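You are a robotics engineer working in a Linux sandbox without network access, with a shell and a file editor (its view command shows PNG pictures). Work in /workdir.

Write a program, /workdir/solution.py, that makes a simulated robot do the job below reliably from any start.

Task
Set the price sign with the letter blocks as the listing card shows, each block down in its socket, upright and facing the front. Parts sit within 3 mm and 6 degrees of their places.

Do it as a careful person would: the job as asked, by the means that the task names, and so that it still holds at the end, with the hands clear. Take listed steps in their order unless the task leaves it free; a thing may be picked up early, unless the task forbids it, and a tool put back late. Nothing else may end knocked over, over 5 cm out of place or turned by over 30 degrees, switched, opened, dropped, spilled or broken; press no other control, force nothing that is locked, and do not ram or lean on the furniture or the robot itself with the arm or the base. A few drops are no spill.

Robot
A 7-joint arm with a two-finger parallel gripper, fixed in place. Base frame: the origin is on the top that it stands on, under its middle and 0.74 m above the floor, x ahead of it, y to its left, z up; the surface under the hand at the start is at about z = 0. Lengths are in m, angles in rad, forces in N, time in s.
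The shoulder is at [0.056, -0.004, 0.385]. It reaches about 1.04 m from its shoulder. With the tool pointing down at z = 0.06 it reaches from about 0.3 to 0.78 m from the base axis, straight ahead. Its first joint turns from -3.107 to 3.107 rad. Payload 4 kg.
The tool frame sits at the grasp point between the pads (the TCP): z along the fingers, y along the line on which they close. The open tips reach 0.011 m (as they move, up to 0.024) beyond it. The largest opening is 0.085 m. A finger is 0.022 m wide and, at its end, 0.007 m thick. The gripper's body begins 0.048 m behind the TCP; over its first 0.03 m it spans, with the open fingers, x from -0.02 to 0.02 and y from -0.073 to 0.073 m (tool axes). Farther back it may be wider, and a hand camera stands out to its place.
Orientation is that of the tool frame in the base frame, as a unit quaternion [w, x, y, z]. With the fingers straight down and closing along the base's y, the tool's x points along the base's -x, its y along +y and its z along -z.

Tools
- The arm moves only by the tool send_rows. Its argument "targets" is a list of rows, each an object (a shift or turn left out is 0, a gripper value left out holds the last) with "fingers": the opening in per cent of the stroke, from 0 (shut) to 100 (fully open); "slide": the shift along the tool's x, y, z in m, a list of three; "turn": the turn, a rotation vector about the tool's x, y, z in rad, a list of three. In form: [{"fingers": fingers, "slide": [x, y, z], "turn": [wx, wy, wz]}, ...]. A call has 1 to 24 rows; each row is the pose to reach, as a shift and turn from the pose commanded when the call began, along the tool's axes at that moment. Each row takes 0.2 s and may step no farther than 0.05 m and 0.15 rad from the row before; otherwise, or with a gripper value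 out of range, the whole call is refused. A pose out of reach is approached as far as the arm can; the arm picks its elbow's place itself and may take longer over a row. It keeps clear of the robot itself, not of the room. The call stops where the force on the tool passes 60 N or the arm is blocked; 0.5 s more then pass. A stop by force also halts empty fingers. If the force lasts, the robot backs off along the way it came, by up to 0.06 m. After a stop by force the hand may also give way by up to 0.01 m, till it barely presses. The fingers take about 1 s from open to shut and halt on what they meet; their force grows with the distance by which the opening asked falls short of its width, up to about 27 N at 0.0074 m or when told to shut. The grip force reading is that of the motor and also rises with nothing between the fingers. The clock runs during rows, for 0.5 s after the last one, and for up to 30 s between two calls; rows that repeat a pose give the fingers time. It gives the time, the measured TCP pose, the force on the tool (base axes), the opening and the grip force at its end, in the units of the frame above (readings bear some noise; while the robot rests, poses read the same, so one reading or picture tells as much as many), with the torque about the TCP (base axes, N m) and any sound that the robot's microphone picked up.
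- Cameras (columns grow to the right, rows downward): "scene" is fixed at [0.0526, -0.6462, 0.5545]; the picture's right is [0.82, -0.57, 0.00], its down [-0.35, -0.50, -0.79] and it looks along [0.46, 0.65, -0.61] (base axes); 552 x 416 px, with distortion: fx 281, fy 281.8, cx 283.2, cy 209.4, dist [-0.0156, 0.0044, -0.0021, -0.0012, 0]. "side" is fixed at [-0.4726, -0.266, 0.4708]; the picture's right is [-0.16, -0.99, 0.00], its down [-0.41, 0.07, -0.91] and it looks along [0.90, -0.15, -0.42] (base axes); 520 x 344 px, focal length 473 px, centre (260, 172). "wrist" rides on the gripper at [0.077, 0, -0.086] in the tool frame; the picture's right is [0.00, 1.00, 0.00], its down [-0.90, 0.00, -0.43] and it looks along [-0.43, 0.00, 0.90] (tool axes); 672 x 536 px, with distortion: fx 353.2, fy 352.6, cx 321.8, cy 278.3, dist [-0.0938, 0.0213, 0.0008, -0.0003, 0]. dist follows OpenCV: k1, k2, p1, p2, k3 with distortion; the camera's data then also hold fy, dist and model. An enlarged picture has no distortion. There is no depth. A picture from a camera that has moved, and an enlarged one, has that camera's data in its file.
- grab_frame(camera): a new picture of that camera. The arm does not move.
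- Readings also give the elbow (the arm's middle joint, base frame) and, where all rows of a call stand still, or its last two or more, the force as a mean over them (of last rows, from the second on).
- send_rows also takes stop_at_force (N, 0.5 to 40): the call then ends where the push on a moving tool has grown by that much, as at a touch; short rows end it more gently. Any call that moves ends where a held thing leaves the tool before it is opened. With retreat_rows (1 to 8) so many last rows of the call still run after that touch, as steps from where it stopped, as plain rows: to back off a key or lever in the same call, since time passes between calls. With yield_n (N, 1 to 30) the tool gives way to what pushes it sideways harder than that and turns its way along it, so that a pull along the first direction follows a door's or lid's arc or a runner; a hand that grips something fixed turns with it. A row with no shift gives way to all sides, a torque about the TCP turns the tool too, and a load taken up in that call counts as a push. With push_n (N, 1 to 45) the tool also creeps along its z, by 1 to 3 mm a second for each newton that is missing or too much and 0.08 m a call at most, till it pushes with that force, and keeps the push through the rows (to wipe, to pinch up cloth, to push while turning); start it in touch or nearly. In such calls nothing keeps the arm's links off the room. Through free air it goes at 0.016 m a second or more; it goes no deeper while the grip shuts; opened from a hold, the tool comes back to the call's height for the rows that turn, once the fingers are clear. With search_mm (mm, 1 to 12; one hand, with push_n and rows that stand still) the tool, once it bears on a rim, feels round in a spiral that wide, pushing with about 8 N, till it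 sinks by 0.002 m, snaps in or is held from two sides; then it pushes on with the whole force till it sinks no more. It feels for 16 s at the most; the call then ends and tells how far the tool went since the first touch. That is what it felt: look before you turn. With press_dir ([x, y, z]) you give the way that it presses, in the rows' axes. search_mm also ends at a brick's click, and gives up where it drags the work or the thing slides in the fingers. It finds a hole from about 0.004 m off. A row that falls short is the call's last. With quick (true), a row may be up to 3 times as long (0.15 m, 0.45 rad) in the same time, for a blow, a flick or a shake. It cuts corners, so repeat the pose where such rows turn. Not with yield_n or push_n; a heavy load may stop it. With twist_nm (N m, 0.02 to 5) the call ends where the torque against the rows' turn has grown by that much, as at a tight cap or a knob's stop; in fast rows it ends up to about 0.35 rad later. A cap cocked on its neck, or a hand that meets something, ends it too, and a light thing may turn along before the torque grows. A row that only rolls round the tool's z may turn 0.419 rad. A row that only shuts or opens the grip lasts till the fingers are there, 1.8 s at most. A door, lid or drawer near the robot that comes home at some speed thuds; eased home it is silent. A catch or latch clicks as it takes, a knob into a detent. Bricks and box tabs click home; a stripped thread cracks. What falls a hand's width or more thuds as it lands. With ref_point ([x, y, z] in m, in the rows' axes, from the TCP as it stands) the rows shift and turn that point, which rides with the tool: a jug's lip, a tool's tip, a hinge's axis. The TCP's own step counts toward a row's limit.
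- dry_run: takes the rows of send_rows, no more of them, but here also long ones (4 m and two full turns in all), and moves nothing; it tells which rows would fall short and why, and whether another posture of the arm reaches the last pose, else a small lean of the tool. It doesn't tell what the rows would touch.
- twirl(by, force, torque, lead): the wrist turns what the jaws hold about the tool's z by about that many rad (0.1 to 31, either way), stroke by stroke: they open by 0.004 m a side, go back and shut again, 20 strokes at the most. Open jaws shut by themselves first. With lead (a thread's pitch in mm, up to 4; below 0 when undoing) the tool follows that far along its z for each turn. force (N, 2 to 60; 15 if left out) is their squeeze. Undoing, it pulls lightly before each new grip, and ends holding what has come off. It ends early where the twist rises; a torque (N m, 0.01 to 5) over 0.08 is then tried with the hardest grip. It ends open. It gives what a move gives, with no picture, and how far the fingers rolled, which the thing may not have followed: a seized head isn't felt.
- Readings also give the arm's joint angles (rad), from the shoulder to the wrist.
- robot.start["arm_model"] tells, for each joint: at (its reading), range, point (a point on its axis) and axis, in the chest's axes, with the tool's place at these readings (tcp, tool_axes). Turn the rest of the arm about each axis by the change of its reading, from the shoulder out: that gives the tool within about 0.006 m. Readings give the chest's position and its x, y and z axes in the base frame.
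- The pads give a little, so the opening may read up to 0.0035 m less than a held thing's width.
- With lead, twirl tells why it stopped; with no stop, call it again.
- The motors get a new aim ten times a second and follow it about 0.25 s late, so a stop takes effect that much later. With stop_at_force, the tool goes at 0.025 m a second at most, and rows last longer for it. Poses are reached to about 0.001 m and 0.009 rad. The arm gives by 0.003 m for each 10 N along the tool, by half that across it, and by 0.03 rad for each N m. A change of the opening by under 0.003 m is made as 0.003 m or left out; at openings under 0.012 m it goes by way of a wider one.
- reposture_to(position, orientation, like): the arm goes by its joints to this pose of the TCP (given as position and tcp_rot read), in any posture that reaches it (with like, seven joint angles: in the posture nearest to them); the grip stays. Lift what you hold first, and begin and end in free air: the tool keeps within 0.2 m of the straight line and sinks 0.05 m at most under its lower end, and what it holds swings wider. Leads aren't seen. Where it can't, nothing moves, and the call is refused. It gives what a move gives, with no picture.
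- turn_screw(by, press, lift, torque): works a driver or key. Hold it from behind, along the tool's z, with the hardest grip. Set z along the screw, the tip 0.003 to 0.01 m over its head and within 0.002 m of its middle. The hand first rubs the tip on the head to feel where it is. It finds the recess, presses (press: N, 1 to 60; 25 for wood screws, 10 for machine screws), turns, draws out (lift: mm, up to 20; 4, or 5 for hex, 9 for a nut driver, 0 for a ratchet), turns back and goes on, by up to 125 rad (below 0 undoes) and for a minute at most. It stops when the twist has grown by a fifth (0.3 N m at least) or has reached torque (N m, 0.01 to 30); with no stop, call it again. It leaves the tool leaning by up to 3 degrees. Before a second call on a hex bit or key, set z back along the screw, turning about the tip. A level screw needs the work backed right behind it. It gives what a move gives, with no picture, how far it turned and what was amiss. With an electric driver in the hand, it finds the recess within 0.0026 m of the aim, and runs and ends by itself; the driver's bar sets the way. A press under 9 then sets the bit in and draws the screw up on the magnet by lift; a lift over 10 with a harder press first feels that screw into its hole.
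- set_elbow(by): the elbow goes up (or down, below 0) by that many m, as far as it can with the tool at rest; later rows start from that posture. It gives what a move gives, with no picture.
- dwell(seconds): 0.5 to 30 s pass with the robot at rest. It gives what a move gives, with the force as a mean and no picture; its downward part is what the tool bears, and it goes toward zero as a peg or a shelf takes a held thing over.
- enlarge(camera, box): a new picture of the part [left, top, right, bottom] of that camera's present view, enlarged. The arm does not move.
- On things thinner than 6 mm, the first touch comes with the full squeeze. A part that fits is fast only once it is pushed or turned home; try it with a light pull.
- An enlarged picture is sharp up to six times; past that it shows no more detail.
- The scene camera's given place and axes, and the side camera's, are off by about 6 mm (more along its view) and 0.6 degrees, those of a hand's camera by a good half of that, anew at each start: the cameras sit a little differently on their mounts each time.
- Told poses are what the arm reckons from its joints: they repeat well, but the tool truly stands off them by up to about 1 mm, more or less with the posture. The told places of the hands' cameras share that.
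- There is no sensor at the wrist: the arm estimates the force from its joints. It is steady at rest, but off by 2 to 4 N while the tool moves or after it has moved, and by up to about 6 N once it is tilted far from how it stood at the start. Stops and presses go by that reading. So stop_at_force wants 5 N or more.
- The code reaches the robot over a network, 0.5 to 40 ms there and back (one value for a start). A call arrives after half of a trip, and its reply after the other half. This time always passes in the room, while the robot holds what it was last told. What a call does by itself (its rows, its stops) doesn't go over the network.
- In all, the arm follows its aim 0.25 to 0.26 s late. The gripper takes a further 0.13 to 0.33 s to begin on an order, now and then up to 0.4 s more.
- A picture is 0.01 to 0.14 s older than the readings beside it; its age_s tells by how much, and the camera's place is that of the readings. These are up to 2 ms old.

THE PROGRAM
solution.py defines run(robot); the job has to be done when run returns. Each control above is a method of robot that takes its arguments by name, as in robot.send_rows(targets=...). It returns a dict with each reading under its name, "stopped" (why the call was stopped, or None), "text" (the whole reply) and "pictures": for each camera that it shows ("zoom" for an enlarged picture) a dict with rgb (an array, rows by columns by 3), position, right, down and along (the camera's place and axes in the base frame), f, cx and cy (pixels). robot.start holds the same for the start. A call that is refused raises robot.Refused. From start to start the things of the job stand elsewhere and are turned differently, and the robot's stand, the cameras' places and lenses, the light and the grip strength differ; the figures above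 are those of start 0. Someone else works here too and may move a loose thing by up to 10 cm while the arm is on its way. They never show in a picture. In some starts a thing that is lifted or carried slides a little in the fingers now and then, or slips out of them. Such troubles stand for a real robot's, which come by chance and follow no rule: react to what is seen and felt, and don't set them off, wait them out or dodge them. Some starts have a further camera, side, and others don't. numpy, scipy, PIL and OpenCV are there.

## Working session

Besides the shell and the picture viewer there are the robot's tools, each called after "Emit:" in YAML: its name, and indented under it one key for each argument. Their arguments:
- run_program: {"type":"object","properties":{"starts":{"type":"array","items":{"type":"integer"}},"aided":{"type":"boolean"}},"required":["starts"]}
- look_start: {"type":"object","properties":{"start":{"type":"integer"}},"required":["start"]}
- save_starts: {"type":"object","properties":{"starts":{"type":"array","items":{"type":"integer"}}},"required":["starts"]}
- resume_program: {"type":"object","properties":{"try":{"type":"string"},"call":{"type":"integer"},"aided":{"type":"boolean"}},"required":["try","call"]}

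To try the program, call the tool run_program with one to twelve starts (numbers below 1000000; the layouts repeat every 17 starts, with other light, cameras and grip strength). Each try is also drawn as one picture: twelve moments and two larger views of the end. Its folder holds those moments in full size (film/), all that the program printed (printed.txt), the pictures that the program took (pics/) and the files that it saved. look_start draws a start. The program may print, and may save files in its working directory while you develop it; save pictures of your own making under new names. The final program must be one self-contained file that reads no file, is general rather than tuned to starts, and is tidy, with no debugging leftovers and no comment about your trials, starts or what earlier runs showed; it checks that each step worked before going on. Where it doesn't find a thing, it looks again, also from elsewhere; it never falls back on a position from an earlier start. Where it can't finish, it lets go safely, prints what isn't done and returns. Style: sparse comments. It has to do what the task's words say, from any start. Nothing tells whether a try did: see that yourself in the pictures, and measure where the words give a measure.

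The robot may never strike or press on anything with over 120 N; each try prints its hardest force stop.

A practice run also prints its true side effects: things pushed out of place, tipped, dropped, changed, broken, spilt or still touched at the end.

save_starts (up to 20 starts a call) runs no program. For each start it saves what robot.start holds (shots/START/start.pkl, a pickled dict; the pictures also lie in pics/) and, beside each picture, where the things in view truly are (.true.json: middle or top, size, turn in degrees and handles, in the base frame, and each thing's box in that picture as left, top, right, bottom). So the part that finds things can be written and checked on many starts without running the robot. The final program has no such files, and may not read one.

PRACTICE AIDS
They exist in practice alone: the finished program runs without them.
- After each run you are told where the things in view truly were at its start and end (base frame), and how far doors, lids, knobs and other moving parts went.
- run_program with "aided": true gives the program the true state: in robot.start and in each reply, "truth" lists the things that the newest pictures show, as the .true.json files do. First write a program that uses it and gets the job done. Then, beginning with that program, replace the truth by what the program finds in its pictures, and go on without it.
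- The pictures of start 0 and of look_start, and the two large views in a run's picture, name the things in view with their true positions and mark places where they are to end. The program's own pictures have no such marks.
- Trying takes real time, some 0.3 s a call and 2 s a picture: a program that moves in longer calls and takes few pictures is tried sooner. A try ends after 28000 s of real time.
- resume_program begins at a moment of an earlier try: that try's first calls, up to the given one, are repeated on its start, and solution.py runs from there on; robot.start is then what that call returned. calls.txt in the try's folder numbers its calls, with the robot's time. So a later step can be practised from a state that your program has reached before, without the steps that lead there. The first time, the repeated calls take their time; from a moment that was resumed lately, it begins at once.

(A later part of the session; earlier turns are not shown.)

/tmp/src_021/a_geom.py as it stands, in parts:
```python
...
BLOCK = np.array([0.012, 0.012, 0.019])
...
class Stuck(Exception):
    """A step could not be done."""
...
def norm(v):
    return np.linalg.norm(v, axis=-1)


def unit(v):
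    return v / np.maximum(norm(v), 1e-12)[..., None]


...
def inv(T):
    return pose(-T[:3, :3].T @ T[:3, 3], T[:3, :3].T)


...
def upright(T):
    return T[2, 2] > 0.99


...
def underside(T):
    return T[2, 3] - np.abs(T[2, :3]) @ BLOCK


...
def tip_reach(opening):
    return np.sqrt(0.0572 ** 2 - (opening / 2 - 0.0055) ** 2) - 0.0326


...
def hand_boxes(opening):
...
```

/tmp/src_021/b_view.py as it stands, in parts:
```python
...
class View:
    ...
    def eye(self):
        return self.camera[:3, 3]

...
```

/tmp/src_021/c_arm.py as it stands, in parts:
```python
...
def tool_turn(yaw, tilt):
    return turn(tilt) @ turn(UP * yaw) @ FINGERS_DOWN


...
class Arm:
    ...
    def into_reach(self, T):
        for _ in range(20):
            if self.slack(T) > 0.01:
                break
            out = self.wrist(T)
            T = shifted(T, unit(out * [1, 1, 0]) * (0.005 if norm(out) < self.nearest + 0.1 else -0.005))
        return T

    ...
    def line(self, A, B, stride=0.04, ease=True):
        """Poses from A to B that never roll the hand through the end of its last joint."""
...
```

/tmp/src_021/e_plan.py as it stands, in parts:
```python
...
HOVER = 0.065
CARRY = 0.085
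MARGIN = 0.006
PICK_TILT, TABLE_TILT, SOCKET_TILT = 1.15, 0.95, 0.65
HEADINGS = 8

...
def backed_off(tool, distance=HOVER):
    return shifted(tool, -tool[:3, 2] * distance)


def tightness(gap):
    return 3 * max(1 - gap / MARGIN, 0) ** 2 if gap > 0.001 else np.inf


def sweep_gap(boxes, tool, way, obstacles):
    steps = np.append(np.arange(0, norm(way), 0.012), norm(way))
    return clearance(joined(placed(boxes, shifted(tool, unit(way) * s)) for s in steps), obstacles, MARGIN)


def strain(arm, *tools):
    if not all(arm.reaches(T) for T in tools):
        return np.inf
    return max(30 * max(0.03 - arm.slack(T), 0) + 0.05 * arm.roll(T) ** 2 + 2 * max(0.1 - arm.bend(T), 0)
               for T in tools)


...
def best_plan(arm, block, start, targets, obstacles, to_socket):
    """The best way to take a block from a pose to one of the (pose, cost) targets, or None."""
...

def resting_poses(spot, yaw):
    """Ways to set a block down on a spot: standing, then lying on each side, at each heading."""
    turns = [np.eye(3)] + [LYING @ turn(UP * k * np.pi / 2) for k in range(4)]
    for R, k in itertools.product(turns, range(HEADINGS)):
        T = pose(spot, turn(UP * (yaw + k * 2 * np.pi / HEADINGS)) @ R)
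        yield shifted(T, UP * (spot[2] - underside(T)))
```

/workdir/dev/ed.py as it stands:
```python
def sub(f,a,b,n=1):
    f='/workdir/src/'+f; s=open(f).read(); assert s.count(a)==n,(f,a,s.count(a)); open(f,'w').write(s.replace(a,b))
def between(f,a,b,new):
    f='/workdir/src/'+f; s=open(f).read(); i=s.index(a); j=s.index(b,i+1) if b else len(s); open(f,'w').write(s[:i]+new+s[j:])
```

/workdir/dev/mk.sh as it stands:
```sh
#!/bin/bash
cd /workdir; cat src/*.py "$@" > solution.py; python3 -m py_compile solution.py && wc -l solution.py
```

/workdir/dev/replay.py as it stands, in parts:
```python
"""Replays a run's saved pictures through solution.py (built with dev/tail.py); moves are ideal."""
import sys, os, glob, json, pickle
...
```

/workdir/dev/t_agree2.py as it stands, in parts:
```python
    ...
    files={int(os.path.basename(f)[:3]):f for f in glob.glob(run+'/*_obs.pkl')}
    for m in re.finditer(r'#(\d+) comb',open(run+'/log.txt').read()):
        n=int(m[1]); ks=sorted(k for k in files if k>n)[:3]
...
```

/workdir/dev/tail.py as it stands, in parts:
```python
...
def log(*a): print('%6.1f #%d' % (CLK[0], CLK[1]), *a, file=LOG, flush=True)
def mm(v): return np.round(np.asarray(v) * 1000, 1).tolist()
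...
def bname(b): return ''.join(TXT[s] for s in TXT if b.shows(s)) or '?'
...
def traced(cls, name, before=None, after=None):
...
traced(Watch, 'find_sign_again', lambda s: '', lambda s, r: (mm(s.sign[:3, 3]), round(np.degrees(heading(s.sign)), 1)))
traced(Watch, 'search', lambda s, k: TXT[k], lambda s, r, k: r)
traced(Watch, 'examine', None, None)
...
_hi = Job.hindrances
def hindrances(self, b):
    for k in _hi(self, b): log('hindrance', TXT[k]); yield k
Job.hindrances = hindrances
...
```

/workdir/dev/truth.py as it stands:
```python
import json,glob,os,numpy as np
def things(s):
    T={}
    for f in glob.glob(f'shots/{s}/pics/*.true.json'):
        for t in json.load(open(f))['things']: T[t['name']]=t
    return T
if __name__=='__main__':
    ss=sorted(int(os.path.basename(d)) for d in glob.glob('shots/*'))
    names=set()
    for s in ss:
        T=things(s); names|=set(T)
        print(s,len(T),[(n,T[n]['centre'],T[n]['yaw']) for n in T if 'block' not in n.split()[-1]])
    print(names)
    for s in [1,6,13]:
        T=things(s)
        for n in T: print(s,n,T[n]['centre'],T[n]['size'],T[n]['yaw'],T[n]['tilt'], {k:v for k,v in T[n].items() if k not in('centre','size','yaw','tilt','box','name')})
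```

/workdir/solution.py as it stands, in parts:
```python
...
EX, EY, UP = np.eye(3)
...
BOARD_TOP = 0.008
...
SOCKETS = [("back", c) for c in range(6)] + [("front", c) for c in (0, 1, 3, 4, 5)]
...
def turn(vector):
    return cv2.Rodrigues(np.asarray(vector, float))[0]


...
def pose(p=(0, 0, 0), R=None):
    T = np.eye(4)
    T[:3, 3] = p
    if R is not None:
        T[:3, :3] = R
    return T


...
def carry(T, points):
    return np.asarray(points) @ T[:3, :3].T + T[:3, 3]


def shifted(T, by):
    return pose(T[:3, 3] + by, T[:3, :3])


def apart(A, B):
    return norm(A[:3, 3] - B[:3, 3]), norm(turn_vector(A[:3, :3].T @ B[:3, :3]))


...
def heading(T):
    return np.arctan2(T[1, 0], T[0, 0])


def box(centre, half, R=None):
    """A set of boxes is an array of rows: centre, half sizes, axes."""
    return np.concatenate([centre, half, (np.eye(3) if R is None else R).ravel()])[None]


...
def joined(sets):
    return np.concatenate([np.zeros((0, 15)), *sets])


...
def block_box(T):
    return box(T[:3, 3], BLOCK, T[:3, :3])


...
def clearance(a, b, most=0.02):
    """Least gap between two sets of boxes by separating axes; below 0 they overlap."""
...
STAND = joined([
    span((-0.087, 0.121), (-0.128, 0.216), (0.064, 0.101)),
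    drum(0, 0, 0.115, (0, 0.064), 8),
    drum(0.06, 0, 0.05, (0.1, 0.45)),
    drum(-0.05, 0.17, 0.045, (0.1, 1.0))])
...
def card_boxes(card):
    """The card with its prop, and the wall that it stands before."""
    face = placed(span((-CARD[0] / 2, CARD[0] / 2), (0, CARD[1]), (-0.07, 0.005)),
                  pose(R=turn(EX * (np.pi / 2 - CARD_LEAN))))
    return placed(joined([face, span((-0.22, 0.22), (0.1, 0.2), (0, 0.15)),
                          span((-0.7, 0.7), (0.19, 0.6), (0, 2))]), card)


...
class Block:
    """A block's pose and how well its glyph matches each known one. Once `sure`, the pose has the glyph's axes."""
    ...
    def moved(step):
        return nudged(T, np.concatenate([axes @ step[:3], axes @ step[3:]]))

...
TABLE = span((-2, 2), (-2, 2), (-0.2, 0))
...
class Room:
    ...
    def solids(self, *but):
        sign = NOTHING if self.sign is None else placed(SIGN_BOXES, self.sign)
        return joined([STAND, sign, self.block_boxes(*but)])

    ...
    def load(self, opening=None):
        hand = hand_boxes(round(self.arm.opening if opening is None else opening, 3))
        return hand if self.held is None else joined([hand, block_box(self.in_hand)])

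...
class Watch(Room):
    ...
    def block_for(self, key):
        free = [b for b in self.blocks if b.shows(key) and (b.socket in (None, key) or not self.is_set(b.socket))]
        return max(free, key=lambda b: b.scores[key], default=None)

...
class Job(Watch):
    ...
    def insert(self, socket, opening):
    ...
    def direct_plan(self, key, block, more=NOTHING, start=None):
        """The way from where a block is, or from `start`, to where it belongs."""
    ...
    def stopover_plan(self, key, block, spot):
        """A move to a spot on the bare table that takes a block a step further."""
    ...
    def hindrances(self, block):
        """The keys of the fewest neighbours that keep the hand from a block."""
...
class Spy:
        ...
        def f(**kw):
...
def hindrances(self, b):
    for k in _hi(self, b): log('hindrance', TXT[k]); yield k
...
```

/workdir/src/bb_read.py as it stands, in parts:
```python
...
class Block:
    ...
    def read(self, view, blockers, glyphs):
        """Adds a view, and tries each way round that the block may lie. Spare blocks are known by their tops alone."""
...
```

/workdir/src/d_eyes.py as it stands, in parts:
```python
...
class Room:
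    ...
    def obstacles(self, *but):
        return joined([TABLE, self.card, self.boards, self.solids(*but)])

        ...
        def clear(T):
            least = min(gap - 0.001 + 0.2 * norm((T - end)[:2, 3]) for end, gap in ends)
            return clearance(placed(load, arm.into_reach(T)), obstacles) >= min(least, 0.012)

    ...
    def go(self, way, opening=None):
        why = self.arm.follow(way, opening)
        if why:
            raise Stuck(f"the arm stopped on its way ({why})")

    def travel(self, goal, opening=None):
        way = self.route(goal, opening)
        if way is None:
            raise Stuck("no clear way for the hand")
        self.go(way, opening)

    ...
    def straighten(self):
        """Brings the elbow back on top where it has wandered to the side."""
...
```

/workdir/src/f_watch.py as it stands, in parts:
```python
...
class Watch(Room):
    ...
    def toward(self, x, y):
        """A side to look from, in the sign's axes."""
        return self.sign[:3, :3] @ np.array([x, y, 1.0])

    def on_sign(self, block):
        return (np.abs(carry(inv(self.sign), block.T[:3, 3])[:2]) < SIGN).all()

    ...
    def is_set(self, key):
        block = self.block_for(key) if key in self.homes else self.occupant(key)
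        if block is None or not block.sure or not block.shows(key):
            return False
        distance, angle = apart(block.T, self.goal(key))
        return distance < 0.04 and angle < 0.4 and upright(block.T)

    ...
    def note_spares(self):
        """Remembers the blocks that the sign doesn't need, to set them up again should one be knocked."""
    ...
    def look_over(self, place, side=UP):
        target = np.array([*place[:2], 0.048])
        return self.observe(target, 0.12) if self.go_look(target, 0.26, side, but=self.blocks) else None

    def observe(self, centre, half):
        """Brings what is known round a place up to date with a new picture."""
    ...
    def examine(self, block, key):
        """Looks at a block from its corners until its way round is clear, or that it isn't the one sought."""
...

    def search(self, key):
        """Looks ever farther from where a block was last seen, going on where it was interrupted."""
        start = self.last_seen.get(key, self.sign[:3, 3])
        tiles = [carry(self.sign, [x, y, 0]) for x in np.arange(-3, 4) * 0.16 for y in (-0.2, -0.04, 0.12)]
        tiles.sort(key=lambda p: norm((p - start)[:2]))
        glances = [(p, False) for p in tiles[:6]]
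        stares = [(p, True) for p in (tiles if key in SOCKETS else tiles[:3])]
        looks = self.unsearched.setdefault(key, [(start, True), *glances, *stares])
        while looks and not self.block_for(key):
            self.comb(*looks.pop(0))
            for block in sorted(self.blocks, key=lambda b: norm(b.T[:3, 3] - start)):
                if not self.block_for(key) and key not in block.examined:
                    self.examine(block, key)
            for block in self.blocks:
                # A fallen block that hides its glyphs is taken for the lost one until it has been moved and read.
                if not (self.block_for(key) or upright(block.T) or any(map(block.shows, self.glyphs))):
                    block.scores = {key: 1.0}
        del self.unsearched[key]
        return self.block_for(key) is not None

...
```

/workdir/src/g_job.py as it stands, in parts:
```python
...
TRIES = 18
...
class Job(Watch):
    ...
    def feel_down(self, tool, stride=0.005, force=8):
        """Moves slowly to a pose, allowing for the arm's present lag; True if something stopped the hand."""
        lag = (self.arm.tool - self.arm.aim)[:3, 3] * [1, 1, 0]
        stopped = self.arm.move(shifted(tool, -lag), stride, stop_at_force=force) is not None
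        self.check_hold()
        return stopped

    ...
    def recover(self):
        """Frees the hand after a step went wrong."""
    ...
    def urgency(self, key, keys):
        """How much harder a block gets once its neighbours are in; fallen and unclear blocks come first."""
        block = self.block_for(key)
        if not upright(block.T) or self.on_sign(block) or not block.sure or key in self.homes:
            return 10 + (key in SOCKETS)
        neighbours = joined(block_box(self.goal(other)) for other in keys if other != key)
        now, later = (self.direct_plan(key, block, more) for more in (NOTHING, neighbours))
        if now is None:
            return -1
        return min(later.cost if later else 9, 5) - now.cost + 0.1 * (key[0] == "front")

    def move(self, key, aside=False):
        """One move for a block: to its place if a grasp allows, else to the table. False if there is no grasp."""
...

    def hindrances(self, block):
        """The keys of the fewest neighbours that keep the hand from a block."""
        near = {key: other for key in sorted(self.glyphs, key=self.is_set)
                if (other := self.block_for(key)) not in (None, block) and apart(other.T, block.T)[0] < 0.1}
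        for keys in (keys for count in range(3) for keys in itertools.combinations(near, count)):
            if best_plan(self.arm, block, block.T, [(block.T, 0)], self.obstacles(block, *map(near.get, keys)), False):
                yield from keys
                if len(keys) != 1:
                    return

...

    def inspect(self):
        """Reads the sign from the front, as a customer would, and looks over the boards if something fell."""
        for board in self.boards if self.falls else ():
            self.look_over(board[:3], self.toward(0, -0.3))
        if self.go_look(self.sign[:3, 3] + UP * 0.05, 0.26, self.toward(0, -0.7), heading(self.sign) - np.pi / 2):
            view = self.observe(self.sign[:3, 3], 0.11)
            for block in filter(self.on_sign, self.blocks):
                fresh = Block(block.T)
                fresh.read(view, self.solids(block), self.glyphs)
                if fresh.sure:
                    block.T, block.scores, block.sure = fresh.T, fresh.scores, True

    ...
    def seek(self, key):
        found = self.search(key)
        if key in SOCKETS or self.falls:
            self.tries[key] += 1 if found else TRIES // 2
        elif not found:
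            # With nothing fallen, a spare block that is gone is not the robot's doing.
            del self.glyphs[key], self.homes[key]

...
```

View /workdir/view/f59.png

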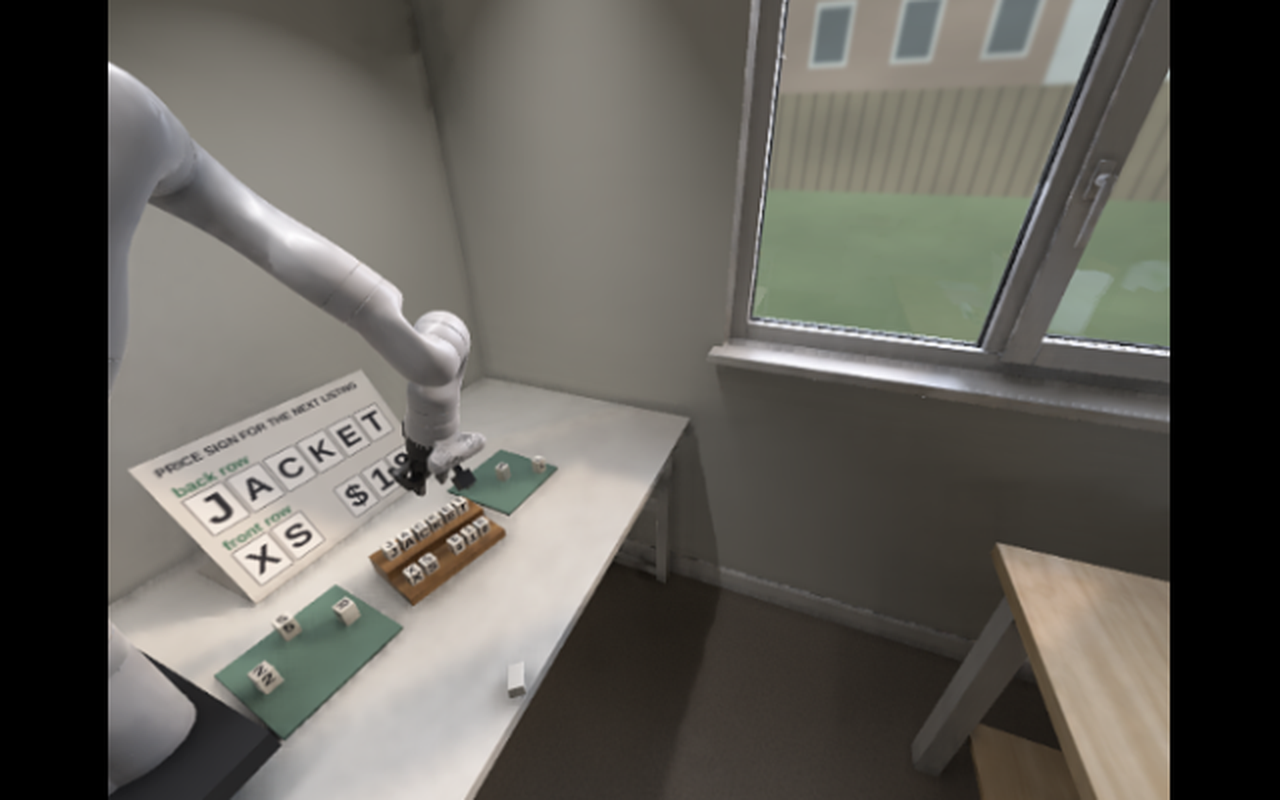

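```bash
cd /workdir && for f in runs/0{1[0-9],2[0-8]}_start*/log.txt; do grep -H -B1 "no longer where" $f | grep observe | cut -c1-170; done | sed 's/runs\///; s/\/log.txt//' | awk '{$2="";$3="";$4="";$5="";$6="";$7=""; print}' | head -70
```

```text
010_start3-       gone [('S', [183.4, 85.1, 27.0])] new S$~(212,77,27)1.00
010_start6-       gone [('1', [779.6, 77.9, 27.0])] new 1(750,69,27)1.00
013_start17-       gone [('8', [428.4, -493.0, 27.0])] new 8~(457,-506,27)1.00
015_start18-       gone [('1', [434.9, -150.9, 17.9])] new 1(436,-155,19)1.00
015_start18-       gone [('8', [652.7, -39.8, 27.0])] new
015_start20-       gone [('$', [306.9, -39.3, 27.0])] new $(279,-27,27)1.00
015_start21-       gone [('1', [781.5, 74.1, 27.0])] new 1(755,59,27)1.00
015_start34-       gone [('X', [132.1, -441.0, 18.2])] new X~(134,-444,19)1.00
015_start34-       gone [('E', [191.0, -498.8, 19.1])] new
017_start34-       gone [('8', [428.1, -491.5, 27.0])] new 8~(458,-500,27)1.00
018_start37-       gone [('1', [787.1, 80.4, 27.0])] new 1(758,89,27)1.00
018_start43-       gone [('1', [789.9, 65.8, 27.0])] new ?~(769,44,27)0.00
019_start50-       gone [('T', [730.8, -46.5, 27.0])] new
019_start54-       gone [('J', [244.5, 22.8, 27.0])] new J(271,38,27)1.00
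020_start51-       gone [('J', [217.8, -225.1, 27.0])] new
020_start55-       gone [('S', [211.9, 20.4, 27.0])] new
020_start55-       gone [('8', [647.9, -106.1, 27.0])] new 8(662,-54,27)0.99
020_start56-       gone [('S', [141.0, 171.1, 27.0])] new
020_start56-       gone [('S', [227.1, 152.3, 27.0])] new S(175,86,27)1.00
020_start57-       gone [('S', [162.4, 150.9, 27.0])] new S~(177,93,27)1.00
020_start57-       gone [('S', [188.7, 182.1, 27.0])] new
020_start57-       gone [('X', [476.7, -119.7, 19.0])] new X~(479,-117,19)1.00
020_start58-       gone [('1', [782.8, 142.4, 27.0])] new 1(788,90,27)1.00
021_start59-       gone [('J', [438.3, -193.2, 19.0])] new J(438,-197,19)1.00
021_start64-       gone [('J', [238.9, 11.3, 27.0])] new ?~(232,-19,27)0.00
023_start31-       gone [('E', [563.0, -162.2, 12.0])] new ?~_(508,-148,12)0.00
023_start51-       gone [('E', [194.4, -501.4, 19.0])] new E(191,-502,19)1.00
023_start57-       gone [('8', [669.3, -60.0, 27.0])] new 8~(668,-57,27)1.00
027_start204-       gone [('J', [165.8, -141.8, 27.0])] new J(197,-142,27)0.99
028_start64-       gone [('1', [787.5, 77.7, 27.0])] new 1(800,50,27)1.00
```

```bash
cd /workdir && nproc && dev/mk.sh && cat > dev/t_jam.py <<'E'
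import sys,time,pickle; sys.path.insert(0,'dev'); sys.path.insert(0,'.')
from solution import *
from truth import things
import multiprocessing as mp
NAMES=dict(zip(SOCKETS,['letter j','letter a','letter c','letter k','letter e','letter t','letter x','letter s','dollar sign','digit one','digit eight']))
TXT=dict(zip(SOCKETS,'JACKETXS$18'))
GRID=[{'letter s':(-1,1,0),'digit five':(0,1,0),'letter k':(1,1,0),'letter n':(-1,0,0),'letter j':(0,0,0),'letter r':(1,0,-90),'letter e':(-1,-1,-90),'letter m':(0,-1,0),'dollar sign':(1,-1,-90)},
      {'letter d':(-1,1,90),'letter c':(0,1,-90),'digit one':(1,1,-90),'letter a':(-1,0,0),'digit three':(0,0,90),'letter x':(1,0,0),'digit eight':(-1,-1,0),'letter t':(0,-1,0),'letter l':(1,-1,0)}]
def scene(s):
    class R:
        start=pickle.load(open(f'shots/{s}/start.pkl','rb')); Refused=RuntimeError
    job=Job(R); tr=things(s); P=lambda t:pose(t['centre'],turn(UP*np.radians(t['yaw'])))
    job.sign=sign=shifted(P(tr['price sign base']),-UP*.022)
    job.card=card_boxes(sign@pose([0,0.19,0]))
    B={}; boards=[]
    for g in GRID:
        kn=[n for n in g if n+' block' in tr]
        a=np.array([complex(*g[n][:2]) for n in kn]); b=np.array([complex(*tr[n+' block']['centre'][:2]) for n in kn])
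        k,c=np.linalg.lstsq(np.stack([a,np.ones_like(a)],1),b,rcond=None)[0]
        boards.append(box([c.real,c.imag,0],[.098,.098,BOARD_TOP],turn(UP*np.angle(k))))
        for n in g:
            z=k*complex(*g[n][:2])+c
            B[n]=Block(P(tr[n+' block']) if n in kn else pose([z.real,z.imag,.027],turn(UP*(np.angle(k)+np.radians(g[n][2])))))
    job.boards=joined(boards); job.blocks=list(B.values())
    keys={n:k for k,n in NAMES.items()}
    for i,(n,b) in enumerate(B.items()):
        key=keys.get(n,('spare',i)); job.glyphs[key]=None; b.scores={key:1.0}; b.sure=True; b.name=TXT.get(key,n.split()[-1].lower())
        if n not in keys: job.homes[key]=b.T
    return job,B
def case(a):
    s,key,ang,dist=a
    job,B=scene(s); b=B[NAMES[key]]
    b.T=shifted(b.T,turn(UP*ang)@EX*dist)
    if clearance(block_box(b.T),job.solids(b))<0.001: return None
    near=[k for k in SOCKETS if apart(B[NAMES[k]].T,b.T)[0]<0.058]
    for k in SOCKETS:
        if k not in near: job.blocks.remove(B[NAMES[k]])
    spot=carry(job.sign,[0,-.14,0]); moved=[]
    def can(k):
        x=job.block_for(k); return (k in SOCKETS and job.direct_plan(k,x)) or job.stopover_plan(k,x,spot)
    while near:
        k=next((k for k in near if can(k)),None)
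        if k is None:
            k=next((o for k in near for o in job.hindrances(job.block_for(k)) if can(o)),None)
            if k is None: return s,TXT[key],round(np.degrees(ang)),'JAM',[TXT[k] for k in near],moved,np.round(b.T[:2,3]*1e3).tolist()
            moved.append(job.block_for(k).name)
        else: near.remove(k)
        job.blocks.remove(job.block_for(k))
    return s,TXT[key],round(np.degrees(ang)),'aside' if moved else 'ok',[],moved,np.round(b.T[:2,3]*1e3).tolist()
if __name__=='__main__':
    dist=float(sys.argv[1]); rng=np.random.default_rng(0)
    cases=[(s,k,(i+rng.random())*np.pi/6,dist) for s in sys.argv[2:] for k in SOCKETS for i in range(12)]
    with mp.Pool() as p: res=[r for r in p.imap(case,cases,4) if r]
    print(Counter(r[3] for r in res)); print(Counter((r[3],r[1]) for r in res if r[3]!='ok'))
    for r in res:
        if r[3]=='JAM': print(r)
E
export OMP_NUM_THREADS=1 OPENBLAS_NUM_THREADS=1; time python3 dev/t_jam.py 0.03 0 13
```

```text
2
1941 solution.py
Counter({'ok': 239, 'JAM': 20, 'aside': 5})
Counter({('JAM', 'E'): 7, ('JAM', 'S'): 6, ('JAM', 'X'): 5, ('aside', 'J'): 3, ('JAM', '1'): 2, ('aside', 'X'): 1, ('aside', 'E'): 1})
('0', 'E', 3, 'JAM', ['E'], [], [108.0, -144.0])
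('0', 'E', 55, 'JAM', ['E'], [], [95.0, -120.0])
('0', 'E', 84, 'JAM', ['E'], [], [81.0, -115.0])
('0', 'E', 97, 'JAM', ['E'], [], [74.0, -115.0])
('0', 'E', 146, 'JAM', ['E'], [], [53.0, -128.0])
('0', 'E', 152, 'JAM', ['E'], [], [52.0, -131.0])
('0', 'X', 224, 'JAM', ['X'], ['three'], [540.0, -549.0])
('0', 'S', 172, 'JAM', ['S'], [], [133.0, -51.0])
('0', 'S', 208, 'JAM', ['S'], [], [136.0, -69.0])
('0', 'S', 239, 'JAM', ['S'], ['five'], [148.0, -81.0])
('0', 'S', 240, 'JAM', ['S'], ['five'], [148.0, -81.0])
('0', '1', 225, 'JAM', ['X', '1'], ['three', 'l'], [582.0, -503.0])
('13', 'E', 110, 'JAM', ['E'], ['m'], [168.0, -24.0])
('13', 'X', 89, 'JAM', ['X', '1'], ['three', 'l'], [797.0, 46.0])
('13', 'X', 92, 'JAM', ['X', '1'], ['three', 'l'], [795.0, 46.0])
('13', 'X', 292, 'JAM', ['X'], ['three'], [807.0, -12.0])
('13', 'X', 303, 'JAM', ['X'], ['three'], [812.0, -9.0])
('13', 'S', 266, 'JAM', ['S'], ['five'], [174.0, 41.0])
('13', 'S', 289, 'JAM', ['S'], ['five'], [186.0, 43.0])
('13', '1', 295, 'JAM', ['X', '1'], ['three', 'l'], [801.0, 50.0])
real	4m30.739s
user	7m34.422s
sys	0m0.517s
```

```bash
cd /workdir && cp -r src /tmp/src_028 && PYTHONPATH=dev python3 - <<'E'
from ed import *
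sub('e_plan.py','''def resting_poses(spot, yaw):''','''def best_push(arm, T, way, obstacles):
    """Where the shut fingers start to slide a block by `way`, low on its side, or None."""
    hand, ahead, options = hand_boxes(0), unit(way), []
    if sweep_gap(block_box(shifted(T, UP * 0.004)), np.eye(4), way, obstacles) < 0.0005:
        return None
    for lean, roll in itertools.product(np.arange(7) * np.pi / 24, (0, np.pi)):
        R = turn(np.cross(ahead, UP) * lean) @ tool_turn(np.arctan2(way[1], way[0]) + roll, np.zeros(3))
        tips = T[:3, 3] - ahead * (np.abs(ahead @ T[:3, :3]) @ BLOCK + STANDOFF + 0.011 * np.cos(lean))
        tips[2] = underside(T) + STANDOFF + 0.011 * np.sin(lean)
        tool, stroke = pose(tips - R[:, 2] * tip_reach(0), R), way + ahead * STANDOFF
        cost = lean + strain(arm, tool, backed_off(tool), shifted(tool, stroke))
        if cost < np.inf:
            sweeps = (tool, -R[:, 2] * HOVER), (tool, stroke), (shifted(tool, way), -R[:, 2] * HOVER)
            options.append((cost + tightness(min(sweep_gap(hand, *sweep, obstacles) for sweep in sweeps)), tool))
    cost, tool = min(options, key=lambda o: o[0], default=(np.inf, None))
    return tool if cost < np.inf else None


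def resting_poses(spot, yaw):''')
sub('e_plan.py','''MARGIN = 0.006
''','''MARGIN = 0.006
STANDOFF = 0.004
''')
s=open('src/g_job.py').read()
a=s.index('    def hindrances(self, block):'); b=s.index('    def inspect(self):')
s=s[:a]+'''    def graspable(self, block, *gone):
        return best_plan(self.arm, block, block.T, [(block.T, 0)], self.obstacles(block, *gone), False)

    def hindrances(self, block, count):
        """The first of so many neighbours that can be taken away in turn to let the hand at a block."""
        near = {key: other for key in sorted(self.glyphs, key=self.is_set)
                if (other := self.block_for(key)) not in (None, block) and apart(other.T, block.T)[0] < 0.1}
        for keys in itertools.combinations(near, count):
            for order in itertools.permutations(keys) if self.graspable(block, *map(near.get, keys)) else ():
                if all(self.graspable(near[key], *map(near.get, order[:k])) for k, key in enumerate(order)):
                    yield order[0]

    def clear_away(self, block, count):
        for other in self.hindrances(block, count):
            self.tries[other] += 1
            if self.tries[other] < TRIES // 2 and self.move(other, aside=self.is_set(other)):
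                return True
        return False

    def slides(self, block):
        """The shifts by which a block can be pushed over the board or table that it rests on."""
        T = block.T
        if self.on_sign(block) or np.abs(T[2, :3]).max() < 0.99:
            return
        sides = [unit(axis * [1, 1, 0]) for axis in T[:3, :3].T if abs(axis[2]) < 0.5]
        for side, distance in itertools.product(sides, np.outer((1, -1), np.arange(2, 8) * 0.005).ravel()):
            middle = box(T[:3, 3] + side * distance, [0, 0, 0.1])
            if underside(T) < BOARD_TOP / 2 or clearance(middle, self.boards) < -0.009:
                yield side * distance

    def nudge_plan(self, block):
        """A push for a block or for a close neighbour after which one of the two can be taken."""
        close, options = [b for b in self.blocks if apart(b.T, block.T)[0] < 0.05], []
        for pushed, way in [(b, way) for b in close for way in self.slides(b)]:
            start, tool = pushed.T, best_push(self.arm, pushed.T, way, self.obstacles(pushed))
            if tool is not None:
                pushed.T = shifted(start, way)
                for first in close:
                    plan = self.graspable(first)
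                    if plan and (first is block or self.graspable(block, first)):
                        options.append((plan.cost + 2 * (first is not block) + 20 * norm(way), pushed, way, tool))
                pushed.T = start
        return min(options, key=lambda o: o[0])[1:] if options else None

    def nudge(self, block):
        """Makes room for the fingers between blocks that stand too close. False if no push would."""
        arm, plan = self.arm, self.nudge_plan(block)
        if plan is None:
            return False
        pushed, way, tool = plan
        start = pushed.T
        self.travel(backed_off(tool), 0)
        self.observe(start[:3, 3], 0.06)
        if pushed not in self.blocks or apart(pushed.T, start)[0] > 0.003:
            raise Stuck("the block is no longer where it was")
        self.go(arm.line(arm.aim, backed_off(tool, 0.045), 0.02))
        if self.feel_down(tool) or self.feel_down(shifted(tool, way + unit(way) * STANDOFF), 0.003, 6):
            raise Stuck("the fingers met something")
        pushed.T = shifted(start, way)
        back = shifted(tool, way)
        self.go([back, *arm.line(back, arm.into_reach(backed_off(back)), 0.015)])
        self.look_over(pushed.T[:3, 3])
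        self.setbacks.clear()
        return True

    def handle(self, key):
        block = self.block_for(key)
        if not block.sure and key not in block.examined:
            return self.examine(block, key)
        self.setbacks[key] += 1
        self.straighten()
        if self.move(key):
            return
        if not self.graspable(block) and (self.clear_away(block, 1) or self.nudge(block) or self.clear_away(block, 2)):
            return
        self.look_over(block.T[:3, 3], turn(UP * 2.4 * self.tries[key]) @ [0.5, 0, 1])
        raise Stuck("no grasp for the block")

'''+s[b:]
open('src/g_job.py','w').write(s)
sub('g_job.py','''        if not upright(block.T) or self.on_sign(block) or not block.sure or key in self.homes:
            return 10 + (key in SOCKETS)
''','''        if not upright(block.T) or self.on_sign(block) or not block.sure:
            return 10 + (key in SOCKETS)
        if key in self.homes:
            return -10
''')
sub('g_job.py','''"""How much harder a block gets once its neighbours are in; fallen and unclear blocks come first."""''','''"""How much harder a block gets once its neighbours are in; fallen or unclear ones come first, spares last."""''')
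E
python3 - <<'E'
s=open('/workdir/dev/t_jam.py').read()
a=s.index('    while near:'); b=s.index("if __name__")
s=s[:a]+'''    for _ in range(8):
        if not near: break
        k=next((k for k in near if can(k)),None)
        if k is None:
            x=job.block_for(near[0])
            k=next((o for o in job.hindrances(x,1) if can(o)),None)
            if k is None:
                t=time.time(); p=job.nudge_plan(x)
                if p:
                    p[0].T=shifted(p[0].T,p[1]); moved.append('push %s %.0f lean %.0f (%.0fs)'%(p[0].name,norm(p[1])*1e3,np.degrees(np.arccos(-p[2][2,2])),time.time()-t)); continue
                k=next((o for o in job.hindrances(x,2) if can(o)),None)
            if k is None:
                near.append(near.pop(0)); moved.append('none')
                if moved.count('none')>=len(near): break
                continue
            moved.append(job.block_for(k).name)
        else: near.remove(k)
        job.blocks.remove(job.block_for(k))
    return s,TXT[key],round(np.degrees(ang)),'JAM' if near else 'aside' if moved else 'ok',[TXT[k] for k in near],moved,at
'''+s[b:]
s=s.replace("    near=[k","    at=np.round(b.T[:2,3]*1e3).tolist()\n    near=[k").replace("if r[3]=='JAM': print(r)","if r[3]!='ok': print(r)")
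s=s.replace("for s in sys.argv[2:] for k in SOCKETS for i in range(12)]","for s in sys.argv[3:] for k in SOCKETS for i in range(12)]\n    cases=[c for c in cases if TXT[c[1]] in sys.argv[2]]")
open('/workdir/dev/t_jam.py','w').write(s)
E
cd /workdir; dev/mk.sh; export OMP_NUM_THREADS=1 OPENBLAS_NUM_THREADS=1; time python3 dev/t_jam.py 0.03 ESX1 0 13
```

```text
2015 solution.py
Counter({'ok': 74, 'aside': 13, 'JAM': 9})
Counter({('JAM', 'E'): 7, ('aside', 'X'): 6, ('aside', 'S'): 4, ('JAM', 'S'): 2, ('aside', '1'): 2, ('aside', 'E'): 1})
('0', 'E', 3, 'JAM', ['E'], ['none'], [108.0, -144.0])
('0', 'E', 55, 'JAM', ['E'], ['none'], [95.0, -120.0])
('0', 'E', 84, 'JAM', ['E'], ['none'], [81.0, -115.0])
('0', 'E', 97, 'JAM', ['E'], ['none'], [74.0, -115.0])
('0', 'E', 146, 'JAM', ['E'], ['none'], [53.0, -128.0])
('0', 'E', 152, 'JAM', ['E'], ['none'], [52.0, -131.0])
('0', 'X', 224, 'aside', [], ['push l 25 lean 8 (3s)'], [540.0, -549.0])
('0', 'X', 263, 'aside', [], ['l'], [558.0, -558.0])
('0', 'S', 172, 'JAM', ['S'], ['none'], [133.0, -51.0])
('0', 'S', 208, 'JAM', ['S'], ['none'], [136.0, -69.0])
('0', 'S', 239, 'aside', [], ['push n 15 lean 38 (1s)'], [148.0, -81.0])
('0', 'S', 240, 'aside', [], ['push n 15 lean 38 (1s)'], [148.0, -81.0])
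('0', '1', 225, 'aside', [], ['push X 25 lean 8 (2s)'], [582.0, -503.0])
('13', 'E', 110, 'JAM', ['E'], ['none'], [168.0, -24.0])
('13', 'E', 141, 'aside', [], ['n'], [155.0, -33.0])
('13', 'X', 89, 'aside', [], ['push X 20 lean 8 (2s)'], [797.0, 46.0])
('13', 'X', 92, 'aside', [], ['push X 20 lean 8 (3s)'], [795.0, 46.0])
('13', 'X', 292, 'aside', [], ['push X 20 lean 8 (2s)', 'l'], [807.0, -12.0])
('13', 'X', 303, 'aside', [], ['push X 10 lean 8 (2s)', 'l'], [812.0, -9.0])
('13', 'S', 266, 'aside', [], ['push n 25 lean 30 (1s)'], [174.0, 41.0])
('13', 'S', 289, 'aside', [], ['push n 25 lean 30 (1s)'], [186.0, 43.0])
('13', '1', 295, 'aside', [], ['push 1 15 lean 8 (2s)'], [801.0, 50.0])
real	1m15.835s
user	2m10.084s
sys	0m0.300s
```

```bash
cd /workdir; export OMP_NUM_THREADS=1 OPENBLAS_NUM_THREADS=1; time python3 dev/t_jam.py 0.03 ESX1 1 3 4 5 6 7 8 9 11 12 | grep -v "'aside', \[\]"
```

```text
Counter({'ok': 394, 'aside': 77, 'JAM': 9})
Counter({('aside', 'X'): 29, ('aside', 'E'): 20, ('aside', 'S'): 19, ('aside', '1'): 9, ('JAM', 'E'): 5, ('JAM', 'S'): 4})
('1', 'E', 97, 'JAM', ['E'], ['none'], [163.0, -14.0])
('4', 'S', 261, 'JAM', ['S'], ['none'], [165.0, 54.0])
('5', 'E', 104, 'JAM', ['E'], ['none'], [163.0, -8.0])
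('6', 'E', 108, 'JAM', ['E'], ['none'], [171.0, -4.0])
('6', 'S', 260, 'JAM', ['S'], ['none'], [173.0, 62.0])
('7', 'S', 263, 'JAM', ['S'], ['none'], [161.0, 34.0])
('8', 'E', 104, 'JAM', ['E'], ['none'], [162.0, -14.0])
('11', 'E', 108, 'JAM', ['E'], ['none'], [169.0, -17.0])
('12', 'S', 260, 'JAM', ['S'], ['none'], [166.0, 38.0])
real	5m51.056s
user	11m11.872s
sys	0m0.713s
```

```bash
cd /workdir; export OMP_NUM_THREADS=1 OPENBLAS_NUM_THREADS=1; cat > dev/t_jam2.py <<'E'
from t_jam import *
for s,n,at in (('1','letter e',(163,-14)),('6','letter e',(171,-4)),('7','letter s',(161,34))):
    job,B=scene(s); b=B[n]; b.T=pose([at[0]/1e3,at[1]/1e3,.027],b.T[:3,:3])
    for k in SOCKETS:
        if B[NAMES[k]] is not b: job.blocks.remove(B[NAMES[k]])
    print(s,[(x.name,np.round(x.T[:2,3]*1e3).tolist(),round(np.degrees(heading(x.T)))) for x in job.blocks if x.T[0,3]<.35])
    N=B['letter n']
    for p in (b,N):
        for way in job.slides(p):
            if way[0]>-0.008: continue
            t=best_push(job.arm,p.T,way,job.obstacles(p)); st=p.T
            t2=best_push(job.arm,p.T,way,joined([TABLE,STAND]))
            p.T=shifted(st,way); f=lambda *a:(lambda q:q and round(q.cost,1))(job.graspable(*a))
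            print(' ',p.name,np.round(way[:2]*1e3),'push',t is not None,t2 is not None,'tgt',f(b),'tgt w/o N',f(b,N),'N',f(N),'N w/o tgt',f(N,b)); p.T=st
E
cd dev && cp ../solution.py /tmp/ && cd .. && PYTHONPATH=dev python3 dev/t_jam2.py
```

```text
Traceback (most recent call last):
  File "/workdir/dev/t_jam2.py", line 1, in <module>
    from t_jam import *
  File "/workdir/dev/t_jam.py", line 2, in <module>
    from solution import *
  File "/workdir/solution.py", line 7, in <module>
    import cv2
ModuleNotFoundError: No module named 'cv2'
```

```bash
cd /workdir; export OMP_NUM_THREADS=1 OPENBLAS_NUM_THREADS=1; python3 dev/t_jam2.py
```

```text
1 [('five', [242.0, 72.0], -6), ('n', [174.0, 18.0], -6), ('r', [297.0, 5.0], -96), ('E', [163.0, -14.0], -96), ('m', [229.0, -50.0], -6)]
  E [-10.   1.] push False True tgt None tgt w/o N 1.6 N None N w/o tgt 1.3
  E [-15.   2.] push False True tgt None tgt w/o N 1.6 N 6.9 N w/o tgt 1.3
  E [-20.   2.] push False True tgt None tgt w/o N 1.6 N 1.9 N w/o tgt 1.3
  n [-10.   1.] push True True tgt None tgt w/o N 1.5 N None N w/o tgt 1.6
  n [-15.   2.] push True True tgt None tgt w/o N 1.5 N None N w/o tgt 1.6
  n [-20.   2.] push True True tgt None tgt w/o N 1.5 N None N w/o tgt 1.6
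  n [-25.   3.] push True True tgt None tgt w/o N 1.5 N None N w/o tgt 1.6
6 [('five', [240.0, 93.0], -2), ('n', [179.0, 30.0], 1), ('r', [303.0, 32.0], -91), ('E', [171.0, -4.0], -90), ('m', [242.0, -31.0], 1)]
  E [-10.  -0.] push True True tgt None tgt w/o N 1.6 N None N w/o tgt 1.3
  E [-15.  -0.] push False True tgt None tgt w/o N 1.6 N 4.4 N w/o tgt 1.3
  n [-10.  -0.] push True True tgt None tgt w/o N 1.3 N None N w/o tgt 1.3
  n [-15.  -0.] push True True tgt None tgt w/o N 1.3 N None N w/o tgt 1.5
  n [-20.  -0.] push True True tgt None tgt w/o N 1.3 N None N w/o tgt 1.6
  n [-25.  -0.] push True True tgt None tgt w/o N 1.3 N None N w/o tgt 1.6
7 [('S', [161.0, 34.0], 3), ('five', [226.0, 69.0], 2), ('n', [169.0, 2.0], 5), ('r', [293.0, 12.0], -87), ('m', [236.0, -55.0], 5)]
  S [-10.  -1.] push False True tgt None tgt w/o N 1.6 N None N w/o tgt 1.4
  S [-15.  -1.] push False True tgt None tgt w/o N 1.6 N 9.2 N w/o tgt 1.4
  S [-20.  -1.] push False True tgt None tgt w/o N 1.7 N 2.3 N w/o tgt 1.4
  n [-10.  -1.] push True True tgt None tgt w/o N 1.5 N None N w/o tgt 1.6
  n [-15.  -1.] push True True tgt None tgt w/o N 1.5 N None N w/o tgt 1.6
  n [-20.  -2.] push True True tgt None tgt w/o N 1.5 N None N w/o tgt 1.6
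  n [-25.  -2.] push True True tgt None tgt w/o N 1.5 N None N w/o tgt 1.6
```

```bash
cd /workdir && python3 - <<'E'
import sys; sys.path.insert(0,'dev')
from ed import *
sub('e_plan.py','''    for lean, roll in itertools.product(np.arange(7) * np.pi / 24, (0, np.pi)):
        R = turn(np.cross(ahead, UP) * lean) @ tool_turn(np.arctan2(way[1], way[0]) + roll, np.zeros(3))
        tips = T[:3, 3] - ahead * (np.abs(ahead @ T[:3, :3]) @ BLOCK + STANDOFF + 0.011 * np.cos(lean))
        tips[2] = underside(T) + STANDOFF + 0.011 * np.sin(lean)
        tool, stroke = pose(tips - R[:, 2] * tip_reach(0), R), way + ahead * STANDOFF
        cost = lean + strain(arm, tool, backed_off(tool), shifted(tool, stroke))
''','''    near_side = T[:3, 3] - ahead * (np.abs(ahead @ T[:3, :3]) @ BLOCK) + UP * (underside(T) - T[2, 3])
    across, stroke = np.cross(ahead, UP), way + ahead * STANDOFF
    for lean, roll, aside, height in itertools.product(np.arange(7) * np.pi / 24, (0, np.pi), (0, -0.003, 0.003),
                                                       (0.004, 0.009)):
        R = turn(across * lean) @ tool_turn(np.arctan2(way[1], way[0]) + roll, np.zeros(3))
        tips = (near_side + across * aside - ahead * (STANDOFF + 0.011 * np.cos(lean))
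                + UP * (height + 0.011 * np.sin(lean)))
        tool = pose(tips - R[:, 2] * tip_reach(0), R)
        cost = lean + 100 * (abs(aside) + height) + strain(arm, tool, backed_off(tool), shifted(tool, stroke))
''')
E
dev/mk.sh; export OMP_NUM_THREADS=1 OPENBLAS_NUM_THREADS=1; time python3 dev/t_jam2.py
```

```text
2018 solution.py
1 [('five', [242.0, 72.0], -6), ('n', [174.0, 18.0], -6), ('r', [297.0, 5.0], -96), ('E', [163.0, -14.0], -96), ('m', [229.0, -50.0], -6)]
  E [-10.   1.] push True True tgt None tgt w/o N 1.6 N None N w/o tgt 1.3
  E [-15.   2.] push True True tgt None tgt w/o N 1.6 N 6.9 N w/o tgt 1.3
  E [-20.   2.] push True True tgt None tgt w/o N 1.6 N 1.9 N w/o tgt 1.3
  n [-10.   1.] push True True tgt None tgt w/o N 1.5 N None N w/o tgt 1.6
  n [-15.   2.] push True True tgt None tgt w/o N 1.5 N None N w/o tgt 1.6
  n [-20.   2.] push True True tgt None tgt w/o N 1.5 N None N w/o tgt 1.6
  n [-25.   3.] push True True tgt None tgt w/o N 1.5 N None N w/o tgt 1.6
6 [('five', [240.0, 93.0], -2), ('n', [179.0, 30.0], 1), ('r', [303.0, 32.0], -91), ('E', [171.0, -4.0], -90), ('m', [242.0, -31.0], 1)]
  E [-10.  -0.] push True True tgt None tgt w/o N 1.6 N None N w/o tgt 1.3
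  E [-15.  -0.] push True True tgt None tgt w/o N 1.6 N 4.4 N w/o tgt 1.3
  n [-10.  -0.] push True True tgt None tgt w/o N 1.3 N None N w/o tgt 1.3
  n [-15.  -0.] push True True tgt None tgt w/o N 1.3 N None N w/o tgt 1.5
  n [-20.  -0.] push True True tgt None tgt w/o N 1.3 N None N w/o tgt 1.6
  n [-25.  -0.] push True True tgt None tgt w/o N 1.3 N None N w/o tgt 1.6
7 [('S', [161.0, 34.0], 3), ('five', [226.0, 69.0], 2), ('n', [169.0, 2.0], 5), ('r', [293.0, 12.0], -87), ('m', [236.0, -55.0], 5)]
  S [-10.  -1.] push True True tgt None tgt w/o N 1.6 N None N w/o tgt 1.4
  S [-15.  -1.] push True True tgt None tgt w/o N 1.6 N 9.2 N w/o tgt 1.4
  S [-20.  -1.] push True True tgt None tgt w/o N 1.7 N 2.3 N w/o tgt 1.4
  n [-10.  -1.] push True True tgt None tgt w/o N 1.5 N None N w/o tgt 1.6
  n [-15.  -1.] push True True tgt None tgt w/o N 1.5 N None N w/o tgt 1.6
  n [-20.  -2.] push True True tgt None tgt w/o N 1.5 N None N w/o tgt 1.6
  n [-25.  -2.] push True True tgt None tgt w/o N 1.5 N None N w/o tgt 1.6
real	0m9.106s
user	0m8.933s
sys	0m0.083s
```

```bash
cd /workdir && python3 - <<'E'
import sys; sys.path.insert(0,'dev')
from ed import *
sub('f_watch.py','''    def search(self, key):
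''','''    def search(self, key, everywhere):
''')
sub('f_watch.py','''for y in (-0.2, -0.04, 0.12)]
        tiles.sort''','''for y in (-0.32, -0.2, -0.04, 0.12)]
        tiles.sort''')
sub('f_watch.py','''(tiles if key in SOCKETS else tiles[:3])''','''(tiles if everywhere else tiles[:3])''')
sub('g_job.py','''        found = self.search(key)
        if key in SOCKETS or self.falls:
''','''        needed = key in SOCKETS or self.falls
        found = self.search(key, needed)
        if needed:
''')
s=open('dev/tail.py').read()
s=s.replace("traced(Watch, 'search', lambda s, k: TXT[k], lambda s, r, k: r)","traced(Watch, 'search', lambda s, k, e: TXT[k], lambda s, r, k, e: r)")
s=s.replace("def hindrances(self, b):\n    for k in _hi(self, b): log('hindrance', TXT[k]); yield k","def hindrances(self, b, n):\n    for k in _hi(self, b, n): log('hindrance', n, TXT[k]); yield k")
s+='''traced(Job, 'nudge_plan', None, lambda s, r, b: (bname(b), r and (bname(r[0]), mm(r[0].T[:3, 3]), mm(r[1]), 'lean', round(np.degrees(np.arccos(-r[2][2, 2]))), mm(r[2][:3, 3]))))
traced(Job, 'nudge', None, lambda s, r, b: (r, [(bname(x), mm(x.T[:3, 3]), round(np.degrees(heading(x.T))), upright(x.T)) for x in s.blocks if apart(x.T, b.T)[0] < 0.06]))
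traced(Watch, 'survey', None, lambda s, r: [(mm(b[:2]), mm(b[3:5]), round(np.degrees(np.arctan2(b[9], b[6])))) for b in s.boards])
'''
open('dev/tail.py','w').write(s)
E
cat > dev/tail_jam.py <<'E'

import random
def shove(job, block, toward, dist, radial):
    arm = job.arm; job.straighten()
    axes = [s * block.T[:3, k] for k in (0, 1) for s in (1, -1)]
    if radial:
        d = max(axes, key=lambda a: a @ (block.T[:3, 3] - job.sign[:3, 3])) * radial
        tool = best_push(arm, block.T, d, job.obstacles(block))
        if tool is not None:
            job.travel(backed_off(tool), 0); job.feel_down(tool); job.feel_down(shifted(tool, d + unit(d) * STANDOFF), 0.003, 6)
            block.T = shifted(block.T, d); back = shifted(tool, d); job.go([back, *arm.line(back, arm.into_reach(backed_off(back)), 0.015)])
    d = max(axes, key=lambda a: a @ (toward.T[:3, 3] - block.T[:3, 3])); opts = []
    for lean, flip, h in itertools.product(np.arange(-7, 8) * np.pi / 24, (0, np.pi), (0.006, 0.012, 0.018)):
        R = turn(d * lean) @ tool_turn(np.arctan2(d[1], d[0]) + np.pi / 2 + flip, np.zeros(3))
        tips = block.T[:3, 3] - d * (0.012 + 0.0135 + 0.004); tips[2] = 0.008 + h + 0.011 * abs(np.sin(lean))
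        tips += R[:, 2] * [1, 1, 0] * 0.012
        tool = pose(tips - R[:, 2] * tip_reach(0), R); st = d * (dist + 0.004)
        c = abs(lean) + 30 * h + strain(arm, tool, backed_off(tool), shifted(tool, st))
        if c < np.inf:
            c += tightness(0.002 + min(sweep_gap(hand_boxes(0), tool, -R[:, 2] * HOVER, job.obstacles()), sweep_gap(hand_boxes(0), tool, st, job.obstacles(block))))
            opts.append((c, tool, st))
    c, tool, st = min(opts, key=lambda o: o[0])
    log('SHOVE', bname(block), mm(block.T[:3, 3]), mm(d * dist), radial, round(c, 2))
    if c == np.inf: return
    job.travel(backed_off(tool), 0); job.feel_down(tool); job.feel_down(shifted(tool, st), 0.003, 6)
    block.T = shifted(block.T, d * dist); back = shifted(tool, d * dist)
    job.go([back, *arm.line(back, arm.into_reach(backed_off(back)), 0.015)])
    job.look_over(block.T[:3, 3]); job.look_over(block.T[:3, 3], job.toward(0, -0.5))
_be = Job.begin
def begin(self):
    _be(self); self.note_spares()
    rnd = random.Random(int(abs(self.sign[0, 3]) * 1e3) + int(abs(self.sign[1, 3]) * 1e3) * 7)
    K = {c: k for k, c in TXT.items()}
    for c in (rnd.choice('ES'), rnd.choice('1X1X')):
        b = self.block_for(K[c]); side = carry(inv(self.sign), b.T[:3, 3])
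        col = [x for x in self.blocks if x is not b and apart(x.T, b.T)[0] < 0.07 and abs(carry(inv(self.sign), x.T[:3, 3])[0] - side[0]) < 0.025]
        try: shove(self, b, rnd.choice(col), 0.028, rnd.choice((0, 0, 0.008)))
        except Stuck as e: log('shove stuck', e); self.recover()
Job.begin = begin
E
dev/mk.sh dev/tail.py dev/tail_jam.py
```

```text
2192 solution.py
```

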